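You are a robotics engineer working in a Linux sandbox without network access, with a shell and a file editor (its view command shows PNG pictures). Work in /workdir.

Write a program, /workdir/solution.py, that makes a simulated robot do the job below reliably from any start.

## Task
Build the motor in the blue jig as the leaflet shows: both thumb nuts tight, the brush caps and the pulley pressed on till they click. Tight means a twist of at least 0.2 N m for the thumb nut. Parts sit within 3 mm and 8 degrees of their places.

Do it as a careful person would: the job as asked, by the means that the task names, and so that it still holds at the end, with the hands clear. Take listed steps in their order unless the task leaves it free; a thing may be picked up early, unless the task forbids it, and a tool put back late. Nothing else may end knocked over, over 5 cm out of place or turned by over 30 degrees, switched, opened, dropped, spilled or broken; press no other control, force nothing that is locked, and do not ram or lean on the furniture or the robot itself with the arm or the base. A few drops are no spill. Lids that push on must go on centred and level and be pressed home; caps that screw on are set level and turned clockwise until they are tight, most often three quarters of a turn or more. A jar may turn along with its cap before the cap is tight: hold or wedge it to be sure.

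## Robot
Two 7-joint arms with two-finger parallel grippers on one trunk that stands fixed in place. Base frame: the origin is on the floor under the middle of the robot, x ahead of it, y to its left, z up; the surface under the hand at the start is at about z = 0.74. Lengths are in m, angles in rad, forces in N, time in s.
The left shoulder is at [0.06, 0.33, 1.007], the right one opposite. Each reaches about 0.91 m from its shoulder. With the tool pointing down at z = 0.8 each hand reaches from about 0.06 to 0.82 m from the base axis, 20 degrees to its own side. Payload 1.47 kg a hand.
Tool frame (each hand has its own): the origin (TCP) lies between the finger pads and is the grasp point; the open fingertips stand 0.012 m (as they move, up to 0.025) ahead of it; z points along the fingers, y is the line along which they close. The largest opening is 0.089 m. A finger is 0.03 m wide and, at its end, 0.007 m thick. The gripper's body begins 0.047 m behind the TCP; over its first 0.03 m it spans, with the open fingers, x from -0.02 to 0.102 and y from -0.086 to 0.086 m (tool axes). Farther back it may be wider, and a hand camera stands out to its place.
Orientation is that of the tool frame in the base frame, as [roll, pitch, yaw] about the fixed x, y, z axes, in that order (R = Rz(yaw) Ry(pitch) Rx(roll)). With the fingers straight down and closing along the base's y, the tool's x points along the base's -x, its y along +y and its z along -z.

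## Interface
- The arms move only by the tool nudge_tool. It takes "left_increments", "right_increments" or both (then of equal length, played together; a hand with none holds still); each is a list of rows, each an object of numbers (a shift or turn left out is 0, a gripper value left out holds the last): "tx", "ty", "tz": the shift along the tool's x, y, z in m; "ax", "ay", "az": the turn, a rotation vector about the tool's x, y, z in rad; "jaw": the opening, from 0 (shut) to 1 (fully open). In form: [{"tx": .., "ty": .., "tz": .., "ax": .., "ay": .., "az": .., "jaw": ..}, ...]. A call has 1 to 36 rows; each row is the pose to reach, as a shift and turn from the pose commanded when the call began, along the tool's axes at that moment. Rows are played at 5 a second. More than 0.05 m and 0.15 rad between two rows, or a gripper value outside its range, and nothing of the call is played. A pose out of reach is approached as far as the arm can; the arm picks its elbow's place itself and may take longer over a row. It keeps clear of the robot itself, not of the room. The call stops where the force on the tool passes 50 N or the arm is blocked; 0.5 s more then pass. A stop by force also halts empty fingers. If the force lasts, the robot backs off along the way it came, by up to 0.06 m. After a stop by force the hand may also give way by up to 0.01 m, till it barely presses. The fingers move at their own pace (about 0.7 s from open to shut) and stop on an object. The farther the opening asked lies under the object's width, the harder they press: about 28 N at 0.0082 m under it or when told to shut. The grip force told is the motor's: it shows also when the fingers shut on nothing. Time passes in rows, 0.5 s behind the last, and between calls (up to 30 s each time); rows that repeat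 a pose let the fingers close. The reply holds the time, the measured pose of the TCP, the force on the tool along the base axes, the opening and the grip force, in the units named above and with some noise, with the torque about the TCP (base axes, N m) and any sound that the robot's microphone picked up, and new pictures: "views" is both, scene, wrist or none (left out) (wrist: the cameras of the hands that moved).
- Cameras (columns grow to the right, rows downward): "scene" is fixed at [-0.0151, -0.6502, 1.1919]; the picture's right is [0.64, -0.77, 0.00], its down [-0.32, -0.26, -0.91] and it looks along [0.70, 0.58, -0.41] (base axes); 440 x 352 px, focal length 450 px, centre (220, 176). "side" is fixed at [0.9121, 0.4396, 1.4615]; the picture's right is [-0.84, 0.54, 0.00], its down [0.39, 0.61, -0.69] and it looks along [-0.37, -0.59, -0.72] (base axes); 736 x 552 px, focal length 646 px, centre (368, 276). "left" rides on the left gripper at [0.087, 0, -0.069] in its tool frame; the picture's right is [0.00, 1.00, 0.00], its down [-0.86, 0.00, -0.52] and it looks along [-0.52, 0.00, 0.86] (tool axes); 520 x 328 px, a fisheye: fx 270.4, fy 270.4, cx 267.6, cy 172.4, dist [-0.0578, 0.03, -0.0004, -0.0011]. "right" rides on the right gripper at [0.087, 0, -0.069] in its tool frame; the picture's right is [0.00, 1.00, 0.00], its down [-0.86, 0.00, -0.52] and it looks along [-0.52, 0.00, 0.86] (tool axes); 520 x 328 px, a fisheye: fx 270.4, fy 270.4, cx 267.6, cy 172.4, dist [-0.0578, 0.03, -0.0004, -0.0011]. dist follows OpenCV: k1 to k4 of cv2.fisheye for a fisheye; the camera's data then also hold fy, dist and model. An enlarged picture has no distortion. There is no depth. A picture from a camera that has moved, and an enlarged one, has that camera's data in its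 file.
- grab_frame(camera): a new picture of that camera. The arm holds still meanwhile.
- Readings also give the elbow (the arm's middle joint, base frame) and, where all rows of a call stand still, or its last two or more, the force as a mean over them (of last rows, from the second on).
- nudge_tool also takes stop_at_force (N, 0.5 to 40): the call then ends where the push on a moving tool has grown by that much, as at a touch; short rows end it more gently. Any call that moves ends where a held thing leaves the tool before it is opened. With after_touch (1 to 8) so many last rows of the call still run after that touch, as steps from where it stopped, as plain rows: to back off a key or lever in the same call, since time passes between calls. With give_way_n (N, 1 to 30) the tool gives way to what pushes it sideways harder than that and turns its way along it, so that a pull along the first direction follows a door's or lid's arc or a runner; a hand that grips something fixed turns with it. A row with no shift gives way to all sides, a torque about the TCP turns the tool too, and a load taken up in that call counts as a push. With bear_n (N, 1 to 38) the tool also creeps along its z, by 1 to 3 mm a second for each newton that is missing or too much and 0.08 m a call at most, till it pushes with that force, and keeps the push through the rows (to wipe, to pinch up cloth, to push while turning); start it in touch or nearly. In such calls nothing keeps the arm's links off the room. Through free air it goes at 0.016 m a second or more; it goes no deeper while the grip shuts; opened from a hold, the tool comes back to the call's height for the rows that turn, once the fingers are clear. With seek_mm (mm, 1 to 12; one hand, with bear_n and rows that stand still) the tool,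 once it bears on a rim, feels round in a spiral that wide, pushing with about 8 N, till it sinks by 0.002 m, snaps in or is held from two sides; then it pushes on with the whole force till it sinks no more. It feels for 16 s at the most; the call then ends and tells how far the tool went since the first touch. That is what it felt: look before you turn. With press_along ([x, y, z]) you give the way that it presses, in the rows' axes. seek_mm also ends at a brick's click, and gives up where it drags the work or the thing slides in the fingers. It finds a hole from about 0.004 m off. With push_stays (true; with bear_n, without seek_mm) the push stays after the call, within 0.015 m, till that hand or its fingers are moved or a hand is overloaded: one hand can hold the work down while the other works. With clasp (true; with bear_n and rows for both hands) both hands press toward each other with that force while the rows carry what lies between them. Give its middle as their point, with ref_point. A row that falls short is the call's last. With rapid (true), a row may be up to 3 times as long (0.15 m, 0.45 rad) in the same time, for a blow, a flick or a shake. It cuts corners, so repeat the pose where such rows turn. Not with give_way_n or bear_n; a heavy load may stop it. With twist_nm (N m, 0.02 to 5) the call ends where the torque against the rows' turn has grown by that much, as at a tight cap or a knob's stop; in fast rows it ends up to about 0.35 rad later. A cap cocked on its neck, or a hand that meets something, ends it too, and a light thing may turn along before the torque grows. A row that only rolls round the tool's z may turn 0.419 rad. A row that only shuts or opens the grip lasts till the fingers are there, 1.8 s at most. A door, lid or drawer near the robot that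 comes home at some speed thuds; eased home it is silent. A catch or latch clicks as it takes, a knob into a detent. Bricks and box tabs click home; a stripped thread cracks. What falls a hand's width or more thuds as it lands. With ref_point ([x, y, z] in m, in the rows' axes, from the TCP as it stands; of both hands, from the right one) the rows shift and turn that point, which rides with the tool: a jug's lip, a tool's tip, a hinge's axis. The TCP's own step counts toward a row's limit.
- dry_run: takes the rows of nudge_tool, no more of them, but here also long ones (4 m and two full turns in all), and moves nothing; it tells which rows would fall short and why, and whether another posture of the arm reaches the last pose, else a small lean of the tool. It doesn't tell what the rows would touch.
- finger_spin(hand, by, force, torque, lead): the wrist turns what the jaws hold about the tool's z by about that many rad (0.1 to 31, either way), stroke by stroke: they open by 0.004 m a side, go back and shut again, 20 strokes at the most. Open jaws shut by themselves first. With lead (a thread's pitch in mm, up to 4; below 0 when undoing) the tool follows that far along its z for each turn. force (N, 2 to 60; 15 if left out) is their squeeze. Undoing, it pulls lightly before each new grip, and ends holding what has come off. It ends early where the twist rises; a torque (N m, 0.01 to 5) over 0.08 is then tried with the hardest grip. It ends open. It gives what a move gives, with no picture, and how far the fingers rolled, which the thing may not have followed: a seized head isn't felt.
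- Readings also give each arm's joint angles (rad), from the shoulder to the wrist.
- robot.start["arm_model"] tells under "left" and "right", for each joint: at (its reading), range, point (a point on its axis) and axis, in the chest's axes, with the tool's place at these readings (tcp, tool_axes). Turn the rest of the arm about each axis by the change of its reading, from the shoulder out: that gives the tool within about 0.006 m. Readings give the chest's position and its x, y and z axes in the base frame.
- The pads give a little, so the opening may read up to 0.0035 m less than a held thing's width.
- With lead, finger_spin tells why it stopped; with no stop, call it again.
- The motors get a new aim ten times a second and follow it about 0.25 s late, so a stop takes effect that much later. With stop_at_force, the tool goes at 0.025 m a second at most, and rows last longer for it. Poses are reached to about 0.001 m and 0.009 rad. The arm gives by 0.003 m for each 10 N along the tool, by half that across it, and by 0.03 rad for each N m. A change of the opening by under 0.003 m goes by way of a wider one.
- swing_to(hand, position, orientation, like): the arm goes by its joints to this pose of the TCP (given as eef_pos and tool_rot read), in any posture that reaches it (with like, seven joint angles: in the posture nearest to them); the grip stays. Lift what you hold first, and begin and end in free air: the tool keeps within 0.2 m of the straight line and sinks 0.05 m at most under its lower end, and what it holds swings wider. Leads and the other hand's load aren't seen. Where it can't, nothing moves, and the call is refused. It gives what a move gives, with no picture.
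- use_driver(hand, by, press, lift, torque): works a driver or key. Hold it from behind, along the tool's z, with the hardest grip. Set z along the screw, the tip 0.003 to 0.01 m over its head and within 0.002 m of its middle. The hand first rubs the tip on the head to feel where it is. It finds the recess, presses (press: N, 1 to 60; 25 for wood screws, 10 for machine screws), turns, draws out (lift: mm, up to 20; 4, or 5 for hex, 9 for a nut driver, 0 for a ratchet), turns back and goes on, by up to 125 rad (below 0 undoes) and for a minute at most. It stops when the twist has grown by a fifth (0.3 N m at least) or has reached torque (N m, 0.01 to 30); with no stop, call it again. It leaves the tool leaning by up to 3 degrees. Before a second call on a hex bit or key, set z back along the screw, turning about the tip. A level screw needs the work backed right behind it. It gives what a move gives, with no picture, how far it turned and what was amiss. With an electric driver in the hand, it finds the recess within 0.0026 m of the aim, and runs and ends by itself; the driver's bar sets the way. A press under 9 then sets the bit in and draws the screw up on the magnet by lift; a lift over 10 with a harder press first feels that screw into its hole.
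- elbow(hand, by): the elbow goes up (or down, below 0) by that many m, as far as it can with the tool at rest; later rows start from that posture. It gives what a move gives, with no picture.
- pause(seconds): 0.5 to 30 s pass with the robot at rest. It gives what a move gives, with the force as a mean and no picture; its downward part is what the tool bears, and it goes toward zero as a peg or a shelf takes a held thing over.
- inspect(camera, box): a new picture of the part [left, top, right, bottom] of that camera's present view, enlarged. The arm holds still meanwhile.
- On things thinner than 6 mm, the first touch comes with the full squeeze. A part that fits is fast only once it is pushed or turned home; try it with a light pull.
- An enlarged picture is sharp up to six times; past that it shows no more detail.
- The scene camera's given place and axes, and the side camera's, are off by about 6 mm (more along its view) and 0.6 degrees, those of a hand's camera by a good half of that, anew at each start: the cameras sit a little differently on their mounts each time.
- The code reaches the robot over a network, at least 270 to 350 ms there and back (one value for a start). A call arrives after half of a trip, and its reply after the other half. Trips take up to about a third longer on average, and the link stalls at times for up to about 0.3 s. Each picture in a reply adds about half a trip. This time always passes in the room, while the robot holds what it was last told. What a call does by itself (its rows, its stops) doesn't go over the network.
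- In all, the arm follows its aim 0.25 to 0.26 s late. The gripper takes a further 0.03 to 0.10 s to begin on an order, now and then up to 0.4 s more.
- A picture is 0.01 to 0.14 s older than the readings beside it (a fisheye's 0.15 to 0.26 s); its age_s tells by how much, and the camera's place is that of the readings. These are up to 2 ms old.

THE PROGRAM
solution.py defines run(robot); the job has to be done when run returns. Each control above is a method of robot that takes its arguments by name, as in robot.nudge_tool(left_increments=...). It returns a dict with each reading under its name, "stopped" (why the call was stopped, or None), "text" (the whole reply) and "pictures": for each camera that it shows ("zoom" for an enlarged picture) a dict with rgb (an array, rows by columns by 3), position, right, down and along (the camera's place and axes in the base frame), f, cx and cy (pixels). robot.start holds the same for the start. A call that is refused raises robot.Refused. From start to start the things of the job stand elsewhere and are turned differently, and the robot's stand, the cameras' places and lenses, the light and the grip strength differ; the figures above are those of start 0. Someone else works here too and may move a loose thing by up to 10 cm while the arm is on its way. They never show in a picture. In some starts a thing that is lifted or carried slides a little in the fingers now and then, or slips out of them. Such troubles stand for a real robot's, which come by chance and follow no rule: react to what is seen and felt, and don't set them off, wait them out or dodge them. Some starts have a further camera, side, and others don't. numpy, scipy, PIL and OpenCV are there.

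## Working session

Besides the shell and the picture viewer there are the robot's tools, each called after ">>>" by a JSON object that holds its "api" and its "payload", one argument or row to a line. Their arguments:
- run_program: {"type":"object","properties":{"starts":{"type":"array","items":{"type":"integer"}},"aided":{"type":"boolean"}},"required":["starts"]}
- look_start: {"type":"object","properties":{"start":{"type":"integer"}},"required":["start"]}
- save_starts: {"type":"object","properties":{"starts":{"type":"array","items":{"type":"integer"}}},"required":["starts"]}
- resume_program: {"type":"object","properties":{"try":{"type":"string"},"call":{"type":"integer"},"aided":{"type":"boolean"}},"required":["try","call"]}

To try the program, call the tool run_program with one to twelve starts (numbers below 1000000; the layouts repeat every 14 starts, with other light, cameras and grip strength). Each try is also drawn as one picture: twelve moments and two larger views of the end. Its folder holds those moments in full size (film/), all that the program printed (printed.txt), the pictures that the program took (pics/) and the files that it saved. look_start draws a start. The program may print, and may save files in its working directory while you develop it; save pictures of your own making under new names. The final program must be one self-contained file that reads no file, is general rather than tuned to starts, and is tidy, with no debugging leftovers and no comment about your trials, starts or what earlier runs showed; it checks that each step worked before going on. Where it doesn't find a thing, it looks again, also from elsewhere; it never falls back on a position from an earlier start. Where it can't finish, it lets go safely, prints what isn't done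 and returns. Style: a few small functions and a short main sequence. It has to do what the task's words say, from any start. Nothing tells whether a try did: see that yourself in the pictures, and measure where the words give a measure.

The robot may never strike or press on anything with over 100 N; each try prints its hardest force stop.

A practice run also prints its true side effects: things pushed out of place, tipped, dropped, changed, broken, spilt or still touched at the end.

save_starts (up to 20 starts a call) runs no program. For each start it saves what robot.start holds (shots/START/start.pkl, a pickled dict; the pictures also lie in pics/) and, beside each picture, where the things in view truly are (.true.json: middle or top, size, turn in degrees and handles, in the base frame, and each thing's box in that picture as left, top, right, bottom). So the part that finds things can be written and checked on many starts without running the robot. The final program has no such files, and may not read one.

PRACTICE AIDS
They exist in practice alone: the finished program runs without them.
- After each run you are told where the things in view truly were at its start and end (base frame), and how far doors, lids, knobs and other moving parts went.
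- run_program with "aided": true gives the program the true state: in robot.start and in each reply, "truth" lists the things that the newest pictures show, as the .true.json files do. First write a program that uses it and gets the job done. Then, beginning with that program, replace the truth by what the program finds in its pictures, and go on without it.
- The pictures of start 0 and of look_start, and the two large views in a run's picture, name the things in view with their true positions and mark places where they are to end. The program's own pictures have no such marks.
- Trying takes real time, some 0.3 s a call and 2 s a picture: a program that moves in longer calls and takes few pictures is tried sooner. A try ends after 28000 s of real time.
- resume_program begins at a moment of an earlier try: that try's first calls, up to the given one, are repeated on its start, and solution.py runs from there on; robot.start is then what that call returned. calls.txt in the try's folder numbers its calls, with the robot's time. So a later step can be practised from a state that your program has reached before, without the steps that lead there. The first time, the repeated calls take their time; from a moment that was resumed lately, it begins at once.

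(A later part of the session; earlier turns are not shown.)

```bash
cd /workdir && cat src/c_view.py src/d_hand.py
```

```text
# ---------------------------------------------------------------- pictures

def camera_pose(picture):
    matrix = pose(*1000 * np.array(picture["position"]))
    matrix[:3, :3] = Rotation.from_matrix(np.array([picture[k] for k in ("right", "down", "along")]).T).as_matrix()
    return matrix


class View:
    """A picture with its camera, and with the gripper that may stand in it."""

    def __init__(self, picture, camera, tool=None, opening=0.0):
        self.rgb = np.asarray(picture["rgb"], np.float32)
        self.size = np.array(self.rgb.shape[1::-1])
        self.focal, self.centre = picture["f"], np.array([picture["cx"], picture["cy"]]) - 0.5
        self.fisheye = picture["dist"] if picture.get("model") == "fisheye" else None
        self.camera, self.tool = camera, tool
        self.fingers = [block(half_x, half_y, back, front, x=x, y=y)
                        for x, y, half_x, half_y, back, front in (finger_boxes(opening) if tool is not None else ())]

    def pixels(self, local):
        if self.fisheye is None:
            return self.centre + self.focal * local[:, :2] / np.maximum(local[:, 2:], 1.0)
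        radius = np.hypot(local[:, 0], local[:, 1]) + 1e-9
        angle = np.minimum(np.arctan2(radius, local[:, 2]), 1.5)
        bent = angle * np.polyval([*self.fisheye[::-1], 1.0], angle ** 2)
        return self.centre + self.focal * local[:, :2] * (bent / radius)[:, None]

    def project(self, points):
        return self.pixels(carry(inv(self.camera), points))

    def colours(self, pixels):
        """The picture's colours at a table of pixel places."""
        return cv2.remap(self.rgb, pixels.astype(np.float32), None, cv2.INTER_LINEAR, borderMode=cv2.BORDER_REPLICATE)

    def frames(self, pixels):
        inside = np.all((pixels > 3) & (pixels < self.size - 4), axis=1)
        return inside if self.fisheye is None else inside & (norm(pixels - self.centre, axis=1) < 0.93 * self.focal)

    def shows(self, points, things=(), slack=0.3):
        """Which points are in the picture, and behind neither the fingers nor the things (kind, pose)."""
        seen = self.frames(self.project(points))
        screens = [(solid, place) for kind, place in things for solid in kind.solids]
        for solid, place in screens + [(solid, self.tool) for solid in self.fingers]:
            back = inv(place)
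            seen[seen] = ~solid.hides(carry(back, points[seen]), carry(back, self.camera[:3, 3]),
                                      np.broadcast_to(slack, len(points))[seen])
        return seen

    @cached_property
    def tones(self):
        """Brightness, red over green and green over blue, each against the green table; nan on the fingers."""
        tones = np.log(self.rgb + 8) @ np.float32([[1 / 3, 1, 0], [1 / 3, -1, 1], [1 / 3, 0, -1]])
        lit = tones[self.rgb.min(axis=2) >= min(50, np.median(self.rgb.min(axis=2)))]
        green = lit[:, 2] - lit[:, 1]
        tones -= np.median(lit[green >= np.median(green)], axis=0)
        hidden = np.zeros(tones.shape[:2], np.uint8)
        for solid in self.fingers:
            cv2.fillConvexPoly(hidden, cv2.convexHull(self.project(carry(self.tool, solid.corners)).astype(np.int32)), 1)
        tones[cv2.dilate(hidden, np.ones((9, 9))) > 0] = np.nan
        return tones

    def scale(self, point):
        """Pixels to the mm at a point."""
        local = carry(inv(self.camera), point)
        return self.focal / (local[2] if self.fisheye is None else norm(local))


def outline(view, kind, place, others=()):
    """Points on the edges that the view should show of a part (in its own frame), with their normals in the picture."""
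    pieces = [(rim, np.roll(rim, -1, axis=0), 0.3) for solid in kind.solids for rim in solid.rims]
    eye = carry(inv(place), view.camera[:3, 3])[2]
    marks = kind.marks if eye > kind.height else kind.under if eye < 0 else ()
    pieces += [(mark, np.roll(mark, -1, axis=0), 3.0) for mark in marks]
    for solid in kind.solids:
        hull = cv2.convexHull(view.project(carry(place, solid.corners)).astype(np.float32), returnPoints=False)[:, 0]
        a, b = solid.corners[hull], solid.corners[np.roll(hull, -1)]
        flanks = abs(a[:, 2] - b[:, 2]) > 2
        pieces.append((a[flanks], b[flanks], 0.3))
    begin, end = (np.vstack([piece[k] for piece in pieces]) for k in (0, 1))
    slack = np.concatenate([np.full(len(piece[0]), piece[2]) for piece in pieces])
    lengths = norm(end - begin, axis=1)
    steps = (np.arange(600) + 0.5) * lengths.sum() / 600
    index = np.searchsorted(np.cumsum(lengths), steps)
    along = (end - begin)[index] / lengths[index, None]
    points = end[index] - along * (np.cumsum(lengths)[index] - steps)[:, None]
    seen = view.shows(carry(place, points), [(kind, place), *others], slack[index])
    points, along = points[seen], along[seen]
    tangents = view.project(carry(place, points + 0.1 * along)) - view.project(carry(place, points))
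    return points, tangents[:, ::-1] * [1, -1] / (norm(tangents, axis=1)[:, None] + 1e-12)


class Edges:
    """What a view shows across the expected edges of a part, up to a span to either side."""

    def __init__(self, view, kind, place, span, others=()):
        self.view = view
        self.points, self.normals = outline(view, kind, place, others)
        if len(self.points) < 20:
            return
        self.scale = view.scale(carry(place, kind.middle))
        self.step = max(0.5, span * self.scale / 16)
        self.half = int(span * self.scale / self.step) + 5
        self.spots = view.project(carry(place, self.points))
        across = self.step * np.arange(-self.half, self.half + 1)
        shades = np.log(view.colours(self.spots[:, None] + self.normals[:, None] * across[:, None]) + 25)
        slope = norm(ndimage.gaussian_filter1d(shades, 1.3, axis=1, order=1, mode="nearest"), axis=2)
        self.strength = slope / (slope + 0.06)

    def shift(self, place, camera=None):
        """How many pixels each point moves along its normal for another pose of the part or the camera."""
        local = carry(inv(self.view.camera if camera is None else camera) @ place, self.points)
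        return np.sum((self.view.pixels(local) - self.spots) * self.normals, axis=1)

    def nearest(self):
        """For each point, how many pixels off the nearest clear edge lies, and how strong that is."""
        left, middle, right = self.strength[:, :-2], self.strength[:, 1:-1], self.strength[:, 2:]
        offsets = np.arange(1 - self.half, self.half) + (right - left) / (4 * middle - 2 * left - 2 * right + 1e-9)
        peaks = np.where((middle > left) & (middle >= right), middle, 0.0)
        best = np.arange(len(peaks)), np.argmax(peaks / (1 + (offsets / 4) ** 2), axis=1)
        return np.where(peaks[best] > 0, offsets[best] * self.step, 99.0), peaks[best]


ON_TABLE, SHIFTS, UPRIGHT = np.eye(6)[[0, 1, 5]], np.eye(6)[:3], np.eye(6)[[0, 1, 2, 5]]


def fit(views, kind, place, ways=ON_TABLE, spans=(4.0, 1.5, 0.6), others=()):
    """Lays a part's edges on those in the views, by shifts and turns about its middle (rows of ways).

    Returns the pose, and the share of its edges that the views bear out.
    """
    if kind.turns > 2:
        ways = ways[abs(ways[:, 3:] @ place[:3, 2]) < 0.9]
    ways = ways / [1, 1, 1, kind.size, kind.size, kind.size]

    def moved(amounts):
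        centre = pose(*carry(place, kind.middle))
        return centre @ twist(amounts @ ways) @ inv(centre) @ place

    for span in spans:
        found = [edges for view in views if len((edges := Edges(view, kind, place, span, others)).points) >= 20]
        if not found:
            return place, 0.0
        slopes = [np.array([edges.shift(moved(0.1 * way)) / 0.1 for way in np.eye(len(ways))]) for edges in found]
        trials = np.array(list(itertools.product(np.linspace(-span, span, 17 - 2 * len(ways)), repeat=len(ways))))
        merit = 0.0
        for edges, slope in zip(found, slopes):
            columns = np.clip(np.rint(trials @ slope / edges.step).astype(int) + edges.half, 0, 2 * edges.half)
            merit = merit + edges.strength[np.arange(len(edges.points)), columns].sum(axis=1)
        place = moved(trials[np.argmax(merit)])
    found = [edges for view in views if len((edges := Edges(view, kind, place, 0.4, others)).points) >= 20]
    if not found:
        return place, 0.0
    slope = np.hstack([[edges.shift(moved(0.1 * way)) / 0.1 for way in np.eye(len(ways))] for edges in found]).T
    offsets, strength = np.hstack([edges.nearest() for edges in found])
    play = np.concatenate([np.full(len(edges.points), max(1.0, 0.3 * edges.scale)) for edges in found])
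    amounts = np.zeros(len(ways))
    for _ in range(6):
        weights = strength / (1 + ((offsets - slope @ amounts) / play) ** 2) ** 2
        amounts = np.linalg.solve(slope.T * weights @ slope + 0.1 * np.eye(len(ways)), slope.T @ (weights * offsets))
    return moved(amounts), np.mean((abs(offsets - slope @ amounts) < play) & (strength > 0.2))


def fit_leaning(views, kind, place, others):
    """The same for a part that may lean any way."""
    hits = []
    for share in (0.0, 0.15, 0.45):
        guess = place
        for span in (share * kind.size + 2, share * kind.size / 3 + 1):
            lever = guess[:3, 2] * (kind.middle[2] - kind.patch[2]) / kind.size
            turns = np.array([[*np.cross(axis, lever), *axis] for axis in guess[:3, :3].T])
            guess = fit(views, kind, fit(views, kind, guess, turns, (span,), others)[0], SHIFTS, (4,), others)[0]
        hits.append(fit(views, kind, guess, np.eye(6), (2.5, 1.2, 0.6), others))
    return max(hits, key=lambda hit: hit[1])


# ---------------------------------------------------------------- hands

FULL_OPENING = 88.7
ARM_LENGTH = 644.0
WRIST_RANGE = 2.95
WRIST_BALL = np.vstack([circle(50, -25), circle(35, -42), circle(15, -52)])
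ROW_KEYS = ("tx", "ty", "tz", "ax", "ay", "az")


def tip_length(opening):
    """How far the fingertips stand ahead of the TCP: they swing on links of 55 mm."""
    return np.sqrt(55.0 ** 2 - (opening / 2 - 8.9) ** 2) - 30.0


def finger_boxes(opening):
    """The fingers as rows of (middle x, middle y, half x, half y, back z, front z) in the tool frame."""
    half, tip = opening / 2, tip_length(opening)
    return [box for side in (-1, 1) for box in (
        (0, side * (half + 3.5), 15, 3.5, tip - 70, tip),
        (0, side * (half + 10), 9, 3.5, tip - 70, tip - 9),
        (0, side * (half + 15), 15, 8, tip - 70, tip - 36),
        (0, side * (half + 30), 9, 9, tip - 80, tip - 48),
        (0, side * (half + 44), 9, 9, tip - 100, tip - 62))]


def tool_pose(place, heading, lean=(0.0, 0.0)):
    """Fingers down, the camera toward the heading, and the whole leant about a level axis."""
    return twist([*place, *lean, 0]) @ pose(yaw=heading, roll=PI)


def heading_and_lean(tool):
    axis = np.array([tool[1, 2], -tool[0, 2], 0.0])
    lean = axis * np.arctan2(norm(axis), -tool[2, 2]) / max(norm(axis), 1e-9)
    return bearing((twist([0, 0, 0, *-lean]) @ tool)[:, 0]), lean[:2]


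def backed_off(tool, height):
    """The pose, raised by a height in the plane of the pads."""
    up = np.array([0.0, 0.0, 1.0]) - tool[2, 1] * tool[:3, 1]
    return pose(*height * up / up[2]) @ tool


class Hand:
    """One arm with its gripper and its camera."""

    def __init__(self, robot, name):
        self.robot, self.name = robot, name
        self.side = 1 if name == "left" else -1
        self.load, self.origin = None, None     # what it holds, in the tool frame, and where that came from
        self.clicked, self.mishaps = False, []
        start = self.read(robot.start)
        self.aim = self.tool
        self.shoulder = 1000 * (np.array(start["chest position"]) + start["arm_model"][name]["point"][0])
        picture = start["pictures"].get(name) or robot.grab_frame(camera=name)["pictures"][name]
        self.given_mount = self.mount = inv(self.tool) @ camera_pose(picture)
        self.first_view = View(picture, self.tool @ self.mount, self.tool, self.opening)

    def read(self, reply):
        roll, pitch, yaw = reply[self.name + "_tool_rot"]
        self.tool = pose(*1000 * np.array(reply[self.name + "_eef_pos"]), yaw, pitch, roll)
        self.opening = 1000 * reply[self.name + "_gripper_width"]
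        self.force = np.array(reply[self.name + "_wrist_force"])
        self.torque, self.squeeze = np.array(reply[self.name + "_torque"]), reply.get(self.name + "_grip_force")  #dev
        self.joints = np.array(reply[self.name + "_joint angles"])
        self.wrist = self.side * self.joints[6]
        self.clicked |= bool(re.search("heard:.*(snap|click)", reply["text"]))
        return reply

    def outward(self, tool):
        return bearing(tool[:3, 3] - self.shoulder)

    def stretch(self, tool):
        """How far from the shoulder the wrist must at least be for this pose."""
        x, y, z = (self.shoulder - tool[:3, 3]) @ tool[:3, :3]
        return np.hypot(np.hypot(x, y) - 76.0, z + 247.0)

    def wrist_at(self, tool):
        return wrap(heading_and_lean(tool)[0] - self.outward(tool))

    def wrist_points(self, tool):
        """Points on the underside of the wrist, which stands behind the gripper and toward the shoulder."""
        inward = twist([0, 0, 0, *heading_and_lean(tool)[1], 0]) @ twist([0, 0, 0, 0, 0, self.outward(tool) + PI])
        return carry(tool, [0, 0, -247]) + 76 * inward[:3, 0] + WRIST_BALL

    def reaches(self, tool):
        off_trunk = carry(tool, [0, 0, -247])[0] > 200
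        return off_trunk and self.stretch(tool) < ARM_LENGTH - 4 and abs(self.wrist_at(tool)) < WRIST_RANGE

    def upright_at(self, point, wrist=None):
        """Fingers down at a point, with the wrist at an angle or about as it is."""
        wrist = np.clip(self.wrist, -2.6, 2.6) if wrist is None else wrist
        return tool_pose(point, bearing(point - self.shoulder) + wrist)

    def drawn_in(self, tool):
        """The pose, shifted toward the shoulder as far as the arm's length asks for."""
        out = self.outward(tool)
        for _ in range(100):
            if self.stretch(tool) < ARM_LENGTH:
                break
            tool = pose(-4 * np.cos(out), -4 * np.sin(out)) @ tool
        return tool

    def play(self, poses, opening=None, **options):
        """Runs the poses as the rows of one call. Returns why it was stopped, or None."""
        steps = np.array([untwist(inv(self.aim) @ target) for target in poses]) / [1000, 1000, 1000, 1, 1, 1]
        steps[:, 5] = np.unwrap(steps[:, 5])
        jaw = {} if opening is None else {"jaw": float(np.clip(opening / FULL_OPENING, 0, 1))}
        rows = [dict(zip(ROW_KEYS, step), **jaw) for step in steps.round(7).tolist()]
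        reply = self.read(self.robot.nudge_tool(**{self.name + "_increments": rows}, **options))
        if reply["stopped"] or "bear_n" in options or "out of reach" in reply["text"] or not self.is_at(poses[-1], 12):
            self.aim = self.tool
        else:
            # The hand lands a little off at random, so one reading tells only part of where it is aimed.
            self.aim = poses[-1] @ twist(untwist(inv(poses[-1]) @ self.tool) * 0.35 * (norm(self.force) < 6))
        if self.load and (self.opening < 2 or "left the tool" in reply["text"]):
            name, self.load = self.load.kind.name, None
            self.play([raised(self.aim, 2)] * 2, 6)
            raise Trouble(f"the {name} slipped out of the fingers")
        return reply["stopped"]

    def is_at(self, tool, within=5.0):
        miss = untwist(inv(tool) @ self.tool)
        return max(norm(miss[:3]), 150 * norm(miss[3:])) < within

    def way(self, targets, step):
        """Poses along straight lines through the targets, turning the way round that the wrist allows."""
        heading, lean = heading_and_lean(self.aim)
        unwound = self.outward(self.aim) + self.wrist
        states = [np.r_[self.aim[:3, 3], unwound + wrap(heading - unwound), lean]]
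        for target in targets:
            heading, lean = heading_and_lean(target)
            turn = wrap(heading - states[-1][3])
            if abs(turn) > 0.1 and abs(states[-1][3] + turn - self.outward(target)) > 3.2:
                turn = self.outward(target) + self.wrist_at(target) - states[-1][3]
            end = np.r_[target[:3, 3], states[-1][3] + turn, lean]
            count = max(norm((end - states[-1])[:3]) / step, norm((end - states[-1])[3:]) / 0.12)
            if count > 0.02 or target is targets[-1]:
                states += [*np.linspace(states[-1], end, int(count) + 2)[1:], end]
        return [self.drawn_in(tool_pose(state[:3], state[3], state[4:])) for state in states[1:]]

    def move(self, *targets, opening=None, step=40.0):
        """Goes through free air from target to target. Tells whether it got to the last one."""
        poses = self.way(targets, step)
        poses.append(poses[-1])
        while poses:
            turns = np.cumsum([norm(untwist(inv(a) @ b)[3:]) for a, b in zip([self.aim] + poses, poses[:36])])
            count = int(np.sum(turns < 3.0))
            end = poses[count - 1]
            if stopped := self.play(poses[:count], opening):
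                raise Trouble(f"the {self.name} hand was {stopped}")
            if not self.is_at(end): log('  miss', short(inv(end) @ self.tool))  #dev
            if self.is_at(end, 20) and not self.is_at(end):
                self.play([end] * 2)
            if not self.is_at(end):
                return False
            poses = poses[count:]
        return True

    def fly(self, *targets, opening=None):
        """Moves high over the table; where the arm ends up cramped, it swings into an easy posture and comes again."""
        if self.move(*targets, opening=opening) and max(abs(self.joints[[0, 2]])) < 2.75:
            return
        log('  cramped', self.joints)  #dev
        easy = self.upright_at(self.shoulder + [480, -70 * self.side, 60])
        self.move(raised(self.aim, easy[2, 3] - self.aim[2, 3]), easy)
        self.read(self.robot.swing_to(
            hand=self.name, position=(easy[:3, 3] / 1000).tolist(), orientation=[PI, 0.0, bearing(easy[:, 0])],
            like=[-self.side * self.outward(easy), 0.5, 0, 1.8, 0, 1, self.side * self.wrist_at(easy)]))
        self.aim = self.tool
        if not self.move(*(targets[1:] or targets), opening=opening):
            raise Trouble(f"the {self.name} arm fell short")

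    def set_opening(self, opening):
        self.play([self.aim] * 2, opening)

    def roll(self, wrist, opening, step=0.41, **options):
        """Sets the opening, then rolls the wrist to an angle. Returns why it was stopped, or None."""
        angle = self.wrist - wrist
        return self.play([self.aim @ pose(yaw=part) for part in np.linspace(0, angle, int(abs(angle) / step) + 2)],
                         opening, **options)

    def look(self, point=None, radius=0.0):
        """A picture of the hand's camera: all of it, or enlarged round a point."""
        if point is None:
            picture = self.robot.grab_frame(camera=self.name)["pictures"][self.name]
        else:
            local = carry(inv(self.tool @ self.mount), point)
            lens = self.first_view
            half = np.clip(lens.focal * radius / norm(local), 43, lens.size[1] / 2 - 1)
            middle = np.clip(lens.pixels(local[None])[0], half, lens.size - half)
            box = [int(value) for value in (*(middle - half), *(middle + half))]
            picture = self.robot.inspect(camera=self.name, box=box)["pictures"]["zoom"]
        tool = camera_pose(picture) @ inv(self.given_mount)
        tool[:3, 3] = self.tool[:3, 3]
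        return View(picture, tool @ self.mount, tool, self.opening)
```

```bash
cd /workdir && cat src/e_find.py src/f_plan.py
```

```text
# ---------------------------------------------------------------- finding things

ROUGH_TABLE = 740.0
FAR = 930.0
WORK_PLACE, FRONT = 385.0, 338.0    # how far it reaches to either side of the jig, and toward the robot


def disc(radius):
    return np.uint8(np.hypot(*np.mgrid[-radius:radius + 1, -radius:radius + 1]) < radius + 0.5)


class Chart:
    """Several views laid onto level planes; on each plane, what lies at that height comes out sharp."""
    CELL = 2.0

    def __init__(self, views, table, low, high, earlier=None):
        self.views, self.table, self.earlier = views, table, earlier
        self.grid = np.dstack(np.meshgrid(*(np.arange(a, b, self.CELL) for a, b in zip(low, high)), indexing="ij"))
        self.planes = {}

    def plane(self, height):
        """The median tones of the views at a height over the table."""
        if height not in self.planes:
            points = np.insert(self.grid.reshape(-1, 2), 2, self.table + height, axis=1)
            layers = []
            for view in self.views:
                pixels = view.project(points)
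                pixels[~view.frames(pixels)] = -9
                layers.append(cv2.remap(view.tones, np.float32(pixels.reshape(self.grid.shape)), None, cv2.INTER_LINEAR,
                                        borderValue=(np.nan,) * 3))
            layers = np.sort(np.stack(layers, axis=-1))
            seen = np.isfinite(layers).sum(axis=-1, keepdims=True)
            middle = np.concatenate([(seen - 1) // 2, seen // 2], axis=-1)
            self.planes[height] = np.nan_to_num(np.take_along_axis(layers, middle, axis=-1).mean(axis=-1))
        return self.planes[height]

    def likeness(self, tone, height):
        return np.exp(-0.5 * norm((self.plane(height) - tone) / (np.abs(tone) * 0.2 + [0.3, 0.04, 0.05]), axis=2) ** 2)

    def clutter(self, height=7):
        """Where anything but the table shows."""
        tones = self.plane(height)
        strange = (norm(tones[..., 1:], axis=2) > 0.1) | (tones[..., 0] < -0.8)
        return cv2.morphologyEx(np.uint8(ndimage.binary_fill_holes(strange)), cv2.MORPH_OPEN, disc(3))

    @cached_property
    def leaflets(self):
        """Where the leaflets stand: they are wide, and reach to the back of the table."""
        labels = ndimage.label(cv2.morphologyEx(self.clutter(), cv2.MORPH_OPEN, np.ones((15, 31))))[0]
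        return np.isin(labels, labels[self.grid[..., 0] > FAR - 10]) & (labels > 0)

    @cached_property
    def rack(self):
        """Where the wooden rack lies."""
        wood = cv2.morphologyEx(np.uint8(self.likeness(WOOD, 7) > 0.1), cv2.MORPH_CLOSE, disc(8))
        return cv2.morphologyEx(wood, cv2.MORPH_OPEN, np.ones((15, 15))) > 0

    def spots(self, tone, inner, outer, height, count):
        """The best places for a ring of this tone with none of it farther outside, as (merit, point)."""
        reach = int(outer / self.CELL) + 7
        radii = self.CELL * np.hypot(*np.mgrid[-reach:reach + 1, -reach:reach + 1])
        ring, around = (radii >= inner) & (radii <= outer), abs(radii - outer - 8) < 4
        merit = cv2.filter2D(self.likeness(tone, height), -1, ring / ring.sum() - around / around.sum())
        merit[(self.earlier or self).leaflets] = 0
        peaks = (merit == ndimage.maximum_filter(merit, 13)) & (merit > max(0.08, 0.25 * merit.max()))
        found = [(value, np.r_[point, self.table + height]) for value, point in zip(merit[peaks], self.grid[peaks])]
        return sorted(found, key=lambda spot: -spot[0])[:count]

    def best_views(self, point, others, size):
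        """The nearest views that show a point, and have all within a size of it in the picture."""
        surroundings = point + 0.7 * size * np.vstack([np.eye(3), -np.eye(3)])
        views = [view for view in self.views
                 if view.frames(view.project(surroundings)).all() and view.shows(point[None], others)[0]]
        return sorted(views, key=lambda view: -view.scale(point))[:5]

    def denies(self, thing, others):
        """Whether the views show well that the thing is not at its place."""
        views = [view for view in self.best_views(thing.middle, others, thing.kind.size)
                 if view.scale(thing.middle) > 0.75]
        return len(views) > 1 and fit(views, *thing, ON_TABLE, (3, 1), others)[1] < 0.45

    def candidates(self, kind, others, attitudes=(np.eye(4),)):
        """Places where the views show such a part, apart from the other things, as (merit, thing), the best first."""
        found = []
        for attitude in attitudes:
            inner, outer, height = kind.patch
            anchor = carry(attitude, [0, 0, height])
            lowest = min(0.0, (kind.corners @ attitude[2, :3]).min())
            inner *= abs(attitude[2, 2]) > 0.99
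            for merit, spot in self.spots(kind.tone, inner, outer, round(anchor[2] - lowest), kind.count + 4):
                near = [other for other in others if norm(other.middle - spot) < 110]
                views = self.best_views(spot, near, kind.size)
                if len(views) < 2 or any(covers(other, spot) for other in others):
                    continue
                support, thing = laid_at(views, kind, pose(*-anchor) @ attitude, spot, near)
                found.append((support * merit ** 0.25, thing))
                log('   cand', kind.name, merit, support, short(thing.place))  #dev
        return sorted(found, key=lambda hit: -hit[0])

    def news(self, kind, known, alike, highest=140):
        """The patches that may be a lost part, as (merit, point), the best first.

        Given are the heights of all that is known, and of what has about the part's tone. A patch lies where the table
        should be bare, or has the part's tone and rests on something that has not.
        """
        found = []
        for height in range(8, highest, 6):
            like = ndimage.binary_fill_holes(self.likeness(kind.tone, height) > 0.15)
            like &= (alike < self.table + height) & (self.table + height < known + kind.size + 8)
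            new = self.clutter(height) & (known < self.table + 1) & (height < kind.size)
            labels, count = ndimage.label(cv2.morphologyEx(like | new, cv2.MORPH_OPEN, disc(2)))
            for patch in (labels == label for label in range(1, count + 1)):
                share = patch.sum() * self.CELL ** 2 / kind.area
                found.append((min(share, 4 / share) * (0.5 + like[patch].mean()),
                              np.r_[self.grid[patch].mean(axis=0), self.table + height]))
        best = []
        for merit, spot in sorted(found, key=lambda hit: -hit[0]):
            if merit > 0.2 and all(norm((spot - other)[:2]) > kind.size for _, other in best):
                best.append((merit, spot))
        return best


def how_it_lies(views, kind, spot, floors, others):
    """The best guess, as (support, thing), for a part near a spot that may lie any way up, and lean on other things."""
    guesses = []
    for attitude in map(kind.resting, [pose()] + kind.toppled):
        centre = carry(attitude, kind.centre)
        for z in [floors[0] + centre[2]] + [spot[2]] * bool(floors[1] > floors[0] + 1):
            guesses.append(laid_at(views, kind, pose(*-centre) @ attitude, (*spot[:2], z), others, kind.size / 6 + 4))
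            log('   guess', kind.name, guesses[-1][0], short(guesses[-1][1].place))  #dev
    found = [(0.0, None)]
    for _, guess in sorted(guesses, key=lambda hit: -hit[0])[:3]:
        place, support = fit_leaning(views, *guess, others)
        # The outline of many a part is the same upside down; only its bore or its carbon tells.
        for place, support in (place, support), fit(views, kind, place @ kind.flip, np.eye(6), (1.2, 0.6), others):
            log('   lean', kind.name, support, short(place))  #dev
            thing = Thing(kind, place @ kind.flip if kind.reversible and place[2, 2] < 0 else place)
            if thing.lowest > floors[0] - 2.5 and not any(thing.matches(other, 5, PI) for other in others):
                found.append((support - 0.02 * place[2, 2], thing))
    return max(found, key=lambda hit: hit[0])


def laid_at(views, kind, attitude, spot, others, span=6):
    """The best fit, as (support, thing), of a part in this attitude at a spot, turned any way about the vertical."""
    turn = 2 * PI if abs(attitude[2, 2]) < 0.99 else PI if kind.turns == 2 else 0.0
    yaws = np.linspace(0, turn, int(turn * max(kind.size, 16) / 11) + 1, endpoint=False)
    place = max((fit(views[:3], kind, pose(*spot, yaw) @ attitude, spans=(span,)) for yaw in yaws), key=lambda hit: hit[1])[0]
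    place = fit(views, kind, place, SHIFTS, (kind.height / 10 + 2, 2), others)[0]
    place, support = fit(views, kind, place, UPRIGHT, (1.5,), others)
    return support, Thing(kind, place)


def covers(thing, point):
    """Whether a point lies within the thing, as seen from above."""
    shadow = cv2.convexHull(np.float32(carry(thing.place, thing.kind.corners)[:, :2]))
    return cv2.pointPolygonTest(shadow, (float(point[0]), float(point[1])), False) > 0


def views_round(hand, jig):
    """Enlarged pictures of the jig from all sides, with the jig in different places of the lens."""
    views, middle = [], carry(jig, JIG.middle)
    outward, way = hand.outward(jig), np.copysign(1, hand.wrist)
    for turn, lean, sight, distance in (
            (2.7, (0, 0), (0, 0.05), 290), (1.7, (0.3, -0.15), (0.45, -0.25), 270), (0.7, (0, -0.4), (-0.4, -0.3), 300),
            (-0.4, (0, -0.15), (0, 0), 270), (-1.5, (-0.3, -0.15), (0, -0.35), 250),
            (-2.6, (0, -0.35), (-0.45, -0.2), 330), (-2.7, (0, 0), (0.4, -0.3), 260)):
        tool = tool_pose((0, 0, 0), outward + way * turn, pose(yaw=outward)[:2, :2] @ lean)
        ray = np.r_[sight, 1.0]
        tool[:3, 3] = middle - carry(tool @ hand.mount, distance * ray / norm(ray))
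        tool[2, 3] = max(tool[2, 3], jig[2, 3] + 185)
        hand.fly(hand.drawn_in(tool))
        views.append(hand.look(middle, 95))
    return views


def calibrate(albums, jig):
    """Finds how each camera truly sits on its hand, from that hand's views of the jig. Returns the jig's pose."""
    pairs = [(index, view) for index, album in enumerate(albums.values()) for view in album]
    views = [view for _, view in pairs]
    jig = max((fit(views[::4], JIG, jig @ pose(yaw=yaw), spans=(20, 6)) for yaw in np.arange(0, PI, PI / 8)),
              key=lambda hit: sum(fit([view], JIG, hit[0], spans=(8,))[1] for view in views[::4]))[0]
    places = [fit([view], JIG, fit([view], JIG, jig, spans=(16, 6))[0], UPRIGHT, (5, 2))[0] for view in views]
    mounts = [hand.mount for hand in albums]
    for loss in ("soft_l1", "cauchy", "cauchy"):
        found = [(index, Edges(view, JIG, place, 0.4)) for (index, view), place in zip(pairs, places)]
        found = [(index, edges, *edges.nearest()) for index, edges in found if len(edges.points) >= 20]

        def corrected(x):
            return jig @ pose(*x[:4]), [mount @ twist(change) for mount, change in zip(mounts, x[4:].reshape(-1, 6))]

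        def misfit(x):
            place, seats = corrected(x)
            return np.concatenate([(edges.shift(place, edges.view.tool @ seats[index]) - offsets) * (strength > 0.2)
                                   for index, edges, offsets, strength in found])

        jig, mounts = corrected(least_squares(misfit, np.zeros(4 + 6 * len(mounts)), loss=loss, f_scale=0.7,
                                              x_scale="jac").x)
        places = [jig] * len(views)
        for index, view in pairs:
            view.camera = view.tool @ mounts[index]
    if min(fit(album, JIG, jig, spans=())[1] for album in albums.values()) < 0.5:
        raise Trouble("the pictures of the jig do not agree")
    for hand, mount in zip(albums, mounts):
        hand.mount = mount
    return jig


# ---------------------------------------------------------------- planning

RACK_HEIGHT, PEG_HEIGHT = 6.0, 42.0
PICK_GAP, RELEASE_GAP = 10.0, 5.0
TRAVEL_HEIGHT, MOST_FALL = 160.0, 15.0
LEANS = np.radians(sorted(range(-170, 181, 10), key=abs))


def box_points(x, y, half_x, half_y, back, front, step=3.0):
    """Points all over the surface of a box."""
    axes = [np.linspace(low, high, int((high - low) / step) + 2)
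            for low, high in ((x - half_x, x + half_x), (y - half_y, y + half_y), (back, front))]
    points = np.stack(np.meshgrid(*axes, indexing="ij"), axis=-1)
    skin = np.ones(points.shape[:3], bool)
    skin[1:-1, 1:-1, 1:-1] = False
    return points[skin]


@cache
def gripper_points(width, opening):
    """The room that the gripper takes while its fingers go from an opening to a width, in the tool frame."""
    boxes = [(0, 0, 20, 50, -77, -47, 5), (0, 0, 37, 52, -170, -77, 6), (0, 0, 48, 48, -300, -170, 12),
             (-45, 0, 13, 17, -127, -85, 5), (89, 0, 15, 15, -100, -65, 5), (65, 0, 30, 10, -135, -100, 6)]
    return np.vstack([box_points(*box) for box in boxes + finger_boxes(width) + finger_boxes(opening)])


def cloud(hand):
    """Points all over the hand and its load, in the tool frame."""
    points = gripper_points(round(hand.opening), round(hand.opening))
    return np.vstack([points, carry(hand.load.place, hand.load.kind.corners)]) if hand.load else points


class Relief:
    """The heights of all that stands on the table, to tell how much room there is for a hand that comes from above."""
    MARGINS = (1, 3, 6, 12)

    def __init__(self, corner, ground, things):
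        self.corner, self.table = corner, float(ground.min())
        heights = ground.copy()
        for kind, place in things:
            for solid in kind.solids:
                points = carry(place, solid.corners)
                cells = np.rint(points[:, 1::-1] - corner[::-1]).astype(np.int32)
                shadow = cv2.fillConvexPoly(np.zeros(ground.shape, np.uint8), cv2.convexHull(cells), 1) > 0
                heights[shadow] = np.maximum(heights[shadow], points[:, 2].max())
        self.layers = [cv2.dilate(heights, disc(margin)) for margin in self.MARGINS]

    def under(self, points):
        """The heights under the points, for each of the margins."""
        cells = np.clip(np.rint(points[..., :2] - self.corner).astype(int), 0, np.array(self.layers[0].shape) - 1)
        return (layer[cells[..., 0], cells[..., 1]] for layer in self.layers)

    def room(self, points):
        """How many of the margins the points keep."""
        return len(list(itertools.takewhile(lambda heights: np.all(points[:, 2] >= heights + 0.8), self.under(points))))


def ground_of(chart, things):
    """The table's heights, mm by mm, with all that is not one of the things: leaflets, the rack, other people's work."""
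    unknown = chart.clutter()
    for kind, place in things:
        cells = np.int32((carry(place, kind.corners)[:, 1::-1] - chart.grid[0, 0, ::-1]) / chart.CELL)
        shadow = cv2.fillConvexPoly(np.zeros_like(unknown), cv2.convexHull(cells), 1)
        unknown[cv2.dilate(shadow, disc(int(3 + min(kind.height, 50) / 5))) > 0] = 0
    inside = abs(chart.grid[..., 1] - chart.grid[..., 1].mean()) < WORK_PLACE
    unknown[inside] = cv2.morphologyEx(unknown, cv2.MORPH_OPEN, disc(5))[inside]
    heights = np.where(unknown, 10 + 2 * chart.CELL * ndimage.distance_transform_edt(unknown), 0).clip(0, 120)
    heights[chart.rack] = RACK_HEIGHT
    for kind, place in things:
        if kind is SLEEVE:
            heights[norm(chart.grid - place[:2, 3], axis=2) < 4] = PEG_HEIGHT * (place[2, 2] > 0.9)
    behind = np.cumsum(np.cumsum(chart.leaflets, axis=0) > 0, axis=0) * chart.CELL
    heights = np.maximum(heights, np.minimum(3 * behind, 290))
    return np.float32(np.kron(heights, np.ones((2, 2))) + chart.table)


def grip_on(kind, hold, lean, shift, stances):
    """The tool's pose in the part's frame, for a lean about the closing line, and how deep the pads reach.

    The fingertips go as deep as the hold allows, and stay off the table in each stance of the part.
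    """
    grip = pose(hold.x, 0, (hold.low + hold.high) / 2, hold.yaw, -lean, PI)
    depth = (hold.high - hold.low) / 2
    for stance in stances:
        up, floor = np.array([0.0, 0.0, 1.0]), hold.low
        if stance[2, 2] < 0.9:
            up, floor = stance[2, :3], (kind.corners @ stance[2, :3]).min() + 1.7
        along, across, ahead = up @ grip[:3, :3]
        corner = 15 * abs(along) + along * shift + (hold.width / 2 + 12) * abs(across)
        depth = min(depth, (up @ grip[:3, 3] - floor - corner) / max(-ahead, 1e-3))
    return grip @ pose(-shift, 0, depth - tip_length(hold.width)), depth


def closes_freely(kind, grip, width):
    """Whether no other bit of the part is in the gripper's way."""
    points = carry(grip, gripper_points(width + 3, width + 3))
    points = points[norm(points - kind.middle, axis=1) < kind.size + 2]
    return all(np.all((points @ solid.faces[:, :3].T + solid.faces[:, 3]).max(axis=1) > 1.2) for solid in kind.solids)


@dataclass
class Plan:
    """Which hand takes a thing, how, and where to. Start and goal are those of its look-alike poses that suit the grip."""
    cost: float
    hand: Hand
    thing: Thing
    width: float
    grip: np.ndarray
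    start: np.ndarray
    goal: Seat


def look_alikes(seats):
    return [replace(seat, place=seat.place @ pose(yaw=yaw))
            for seat in seats for yaw in np.linspace(0, 2 * PI, seat.kind.turns, endpoint=False)]


def stance_cost(hand, relief, place, grip, width, gap):
    """What speaks against holding a part like this at a place; infinite where it cannot be done."""
    tool = place @ grip
    high = tool.copy()
    high[2, 3] += max(0.0, relief.table + TRAVEL_HEIGHT - place[2, 3])
    if not (hand.reaches(tool) and hand.reaches(high)) or relief.room(hand.wrist_points(tool)) < 2:
        return np.inf
    cost = (np.inf, 3.0, 1.2, 0.4, 0.0)[relief.room(carry(tool, gripper_points(width, width + gap)))]
    sight = np.linspace(carry(tool, hand.mount[:3, 3]), carry(tool, [0, 0, tip_length(width) - 4]), 50)[:-6]
    cost += (2.0, 0.6, 0.3, 0.1, 0.0)[relief.room(sight)]
    cost += sum(3.0 for failed in hand.mishaps if norm((tool - failed) / [0.7, 0.7, 0.7, 25]) < 1)
    return cost + (hand.wrist_at(tool) / PI) ** 4 + 2 * (hand.stretch(high) / ARM_LENGTH) ** 6 + (220 / hand.stretch(tool)) ** 4


def best_stance(hand, relief, seats, grip, width, gap):
    costs = [stance_cost(hand, relief, seat.release, grip, width, gap) for seat in seats]
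    return min(costs), seats[np.argmin(costs)]


def suited(seats, turn):
    """Those of the seats at which a hand, so turned against the part, points down with its closing line most level."""
    slopes = [(abs(up[1]), seat) for seat in seats if -(up := seat.place[2] @ turn)[2] > np.cos(seat.most_lean)]
    least = min([slope for slope, _ in slopes] + [0.45])
    return [seat for slope, seat in slopes if slope < least + 0.05]


def grips(kind, starts, goals):
    """The grips that suit some of the starts and some of the goals, as (cost, width, grip, those starts and goals).

    Over the table the fingers may stand out under a part that they have turned; it then falls the last bit.
    """
    for lean, hold in itertools.product(LEANS, kind.holds):
        turn = pose(yaw=hold.yaw, pitch=-lean, roll=PI)
        ends = suited(starts, turn), suited(goals, turn)
        if not all(ends):
            continue
        stances = [min((seat.place for seat in end), key=lambda place: place[2] @ turn[:, 2]) for end in ends]
        ups = np.array([stance[2] @ turn for stance in stances])
        tilts = np.arccos(np.minimum(1.0, -ups[:, 2]))
        cost = sum(2.5 * tilts + tilts ** 4 + 10 * abs(ups[:, 1]))
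        for shift in (0, 7, -7, 10, -10, 12, -12, 14, -14)[:9 if max(tilts) > 0.6 else 7 if max(tilts) > 0.3 else 5]:
            grip, depth = grip_on(kind, hold, lean, shift, stances if goals[0].entry else stances[:1])
            tips = carry(stances[1] @ grip, oblong(15, hold.width / 2 + 12, tip_length(hold.width)))
            fall = max(0.0, Thing(kind, stances[1]).lowest + 1.7 - tips[:, 2].min()) * (not goals[0].entry)
            if depth > 0.5 and fall < MOST_FALL:
                yield (cost + abs(shift) / 8 + 3 - 6 * depth / (hold.high - hold.low) + fall / 3, hold.width, grip,
                       (ends[0], [replace(seat, short=fall) for seat in ends[1]] if fall > 0.1 else ends[1]))


def plan_move(hands, relief, thing, seats):
    """The best way to take a thing to one of the seats, or None."""
    best, least = None, np.inf
    origins = [Seat(*thing)]
    if thing.kind.reversible and not thing.upright:
        origins.append(Seat(thing.kind, thing.place @ thing.kind.flip))
    options = [option for origin in origins for option in grips(thing.kind, look_alikes([origin]), look_alikes(seats))]
    for (cost, width, grip, (starts, goals)), hand in itertools.product(sorted(options, key=lambda hit: hit[0]), hands):
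        if cost >= least:
            break
        taking, start = best_stance(hand, relief, starts, grip, width, PICK_GAP)
        if cost + taking < least:
            leaving, goal = best_stance(hand, relief, goals, grip, width, RELEASE_GAP)
            if cost + taking + leaving < least and closes_freely(thing.kind, grip, width):
                least = cost + taking + leaving
                best = Plan(least, hand, thing, width, grip, start.place, goal)
    return best
```

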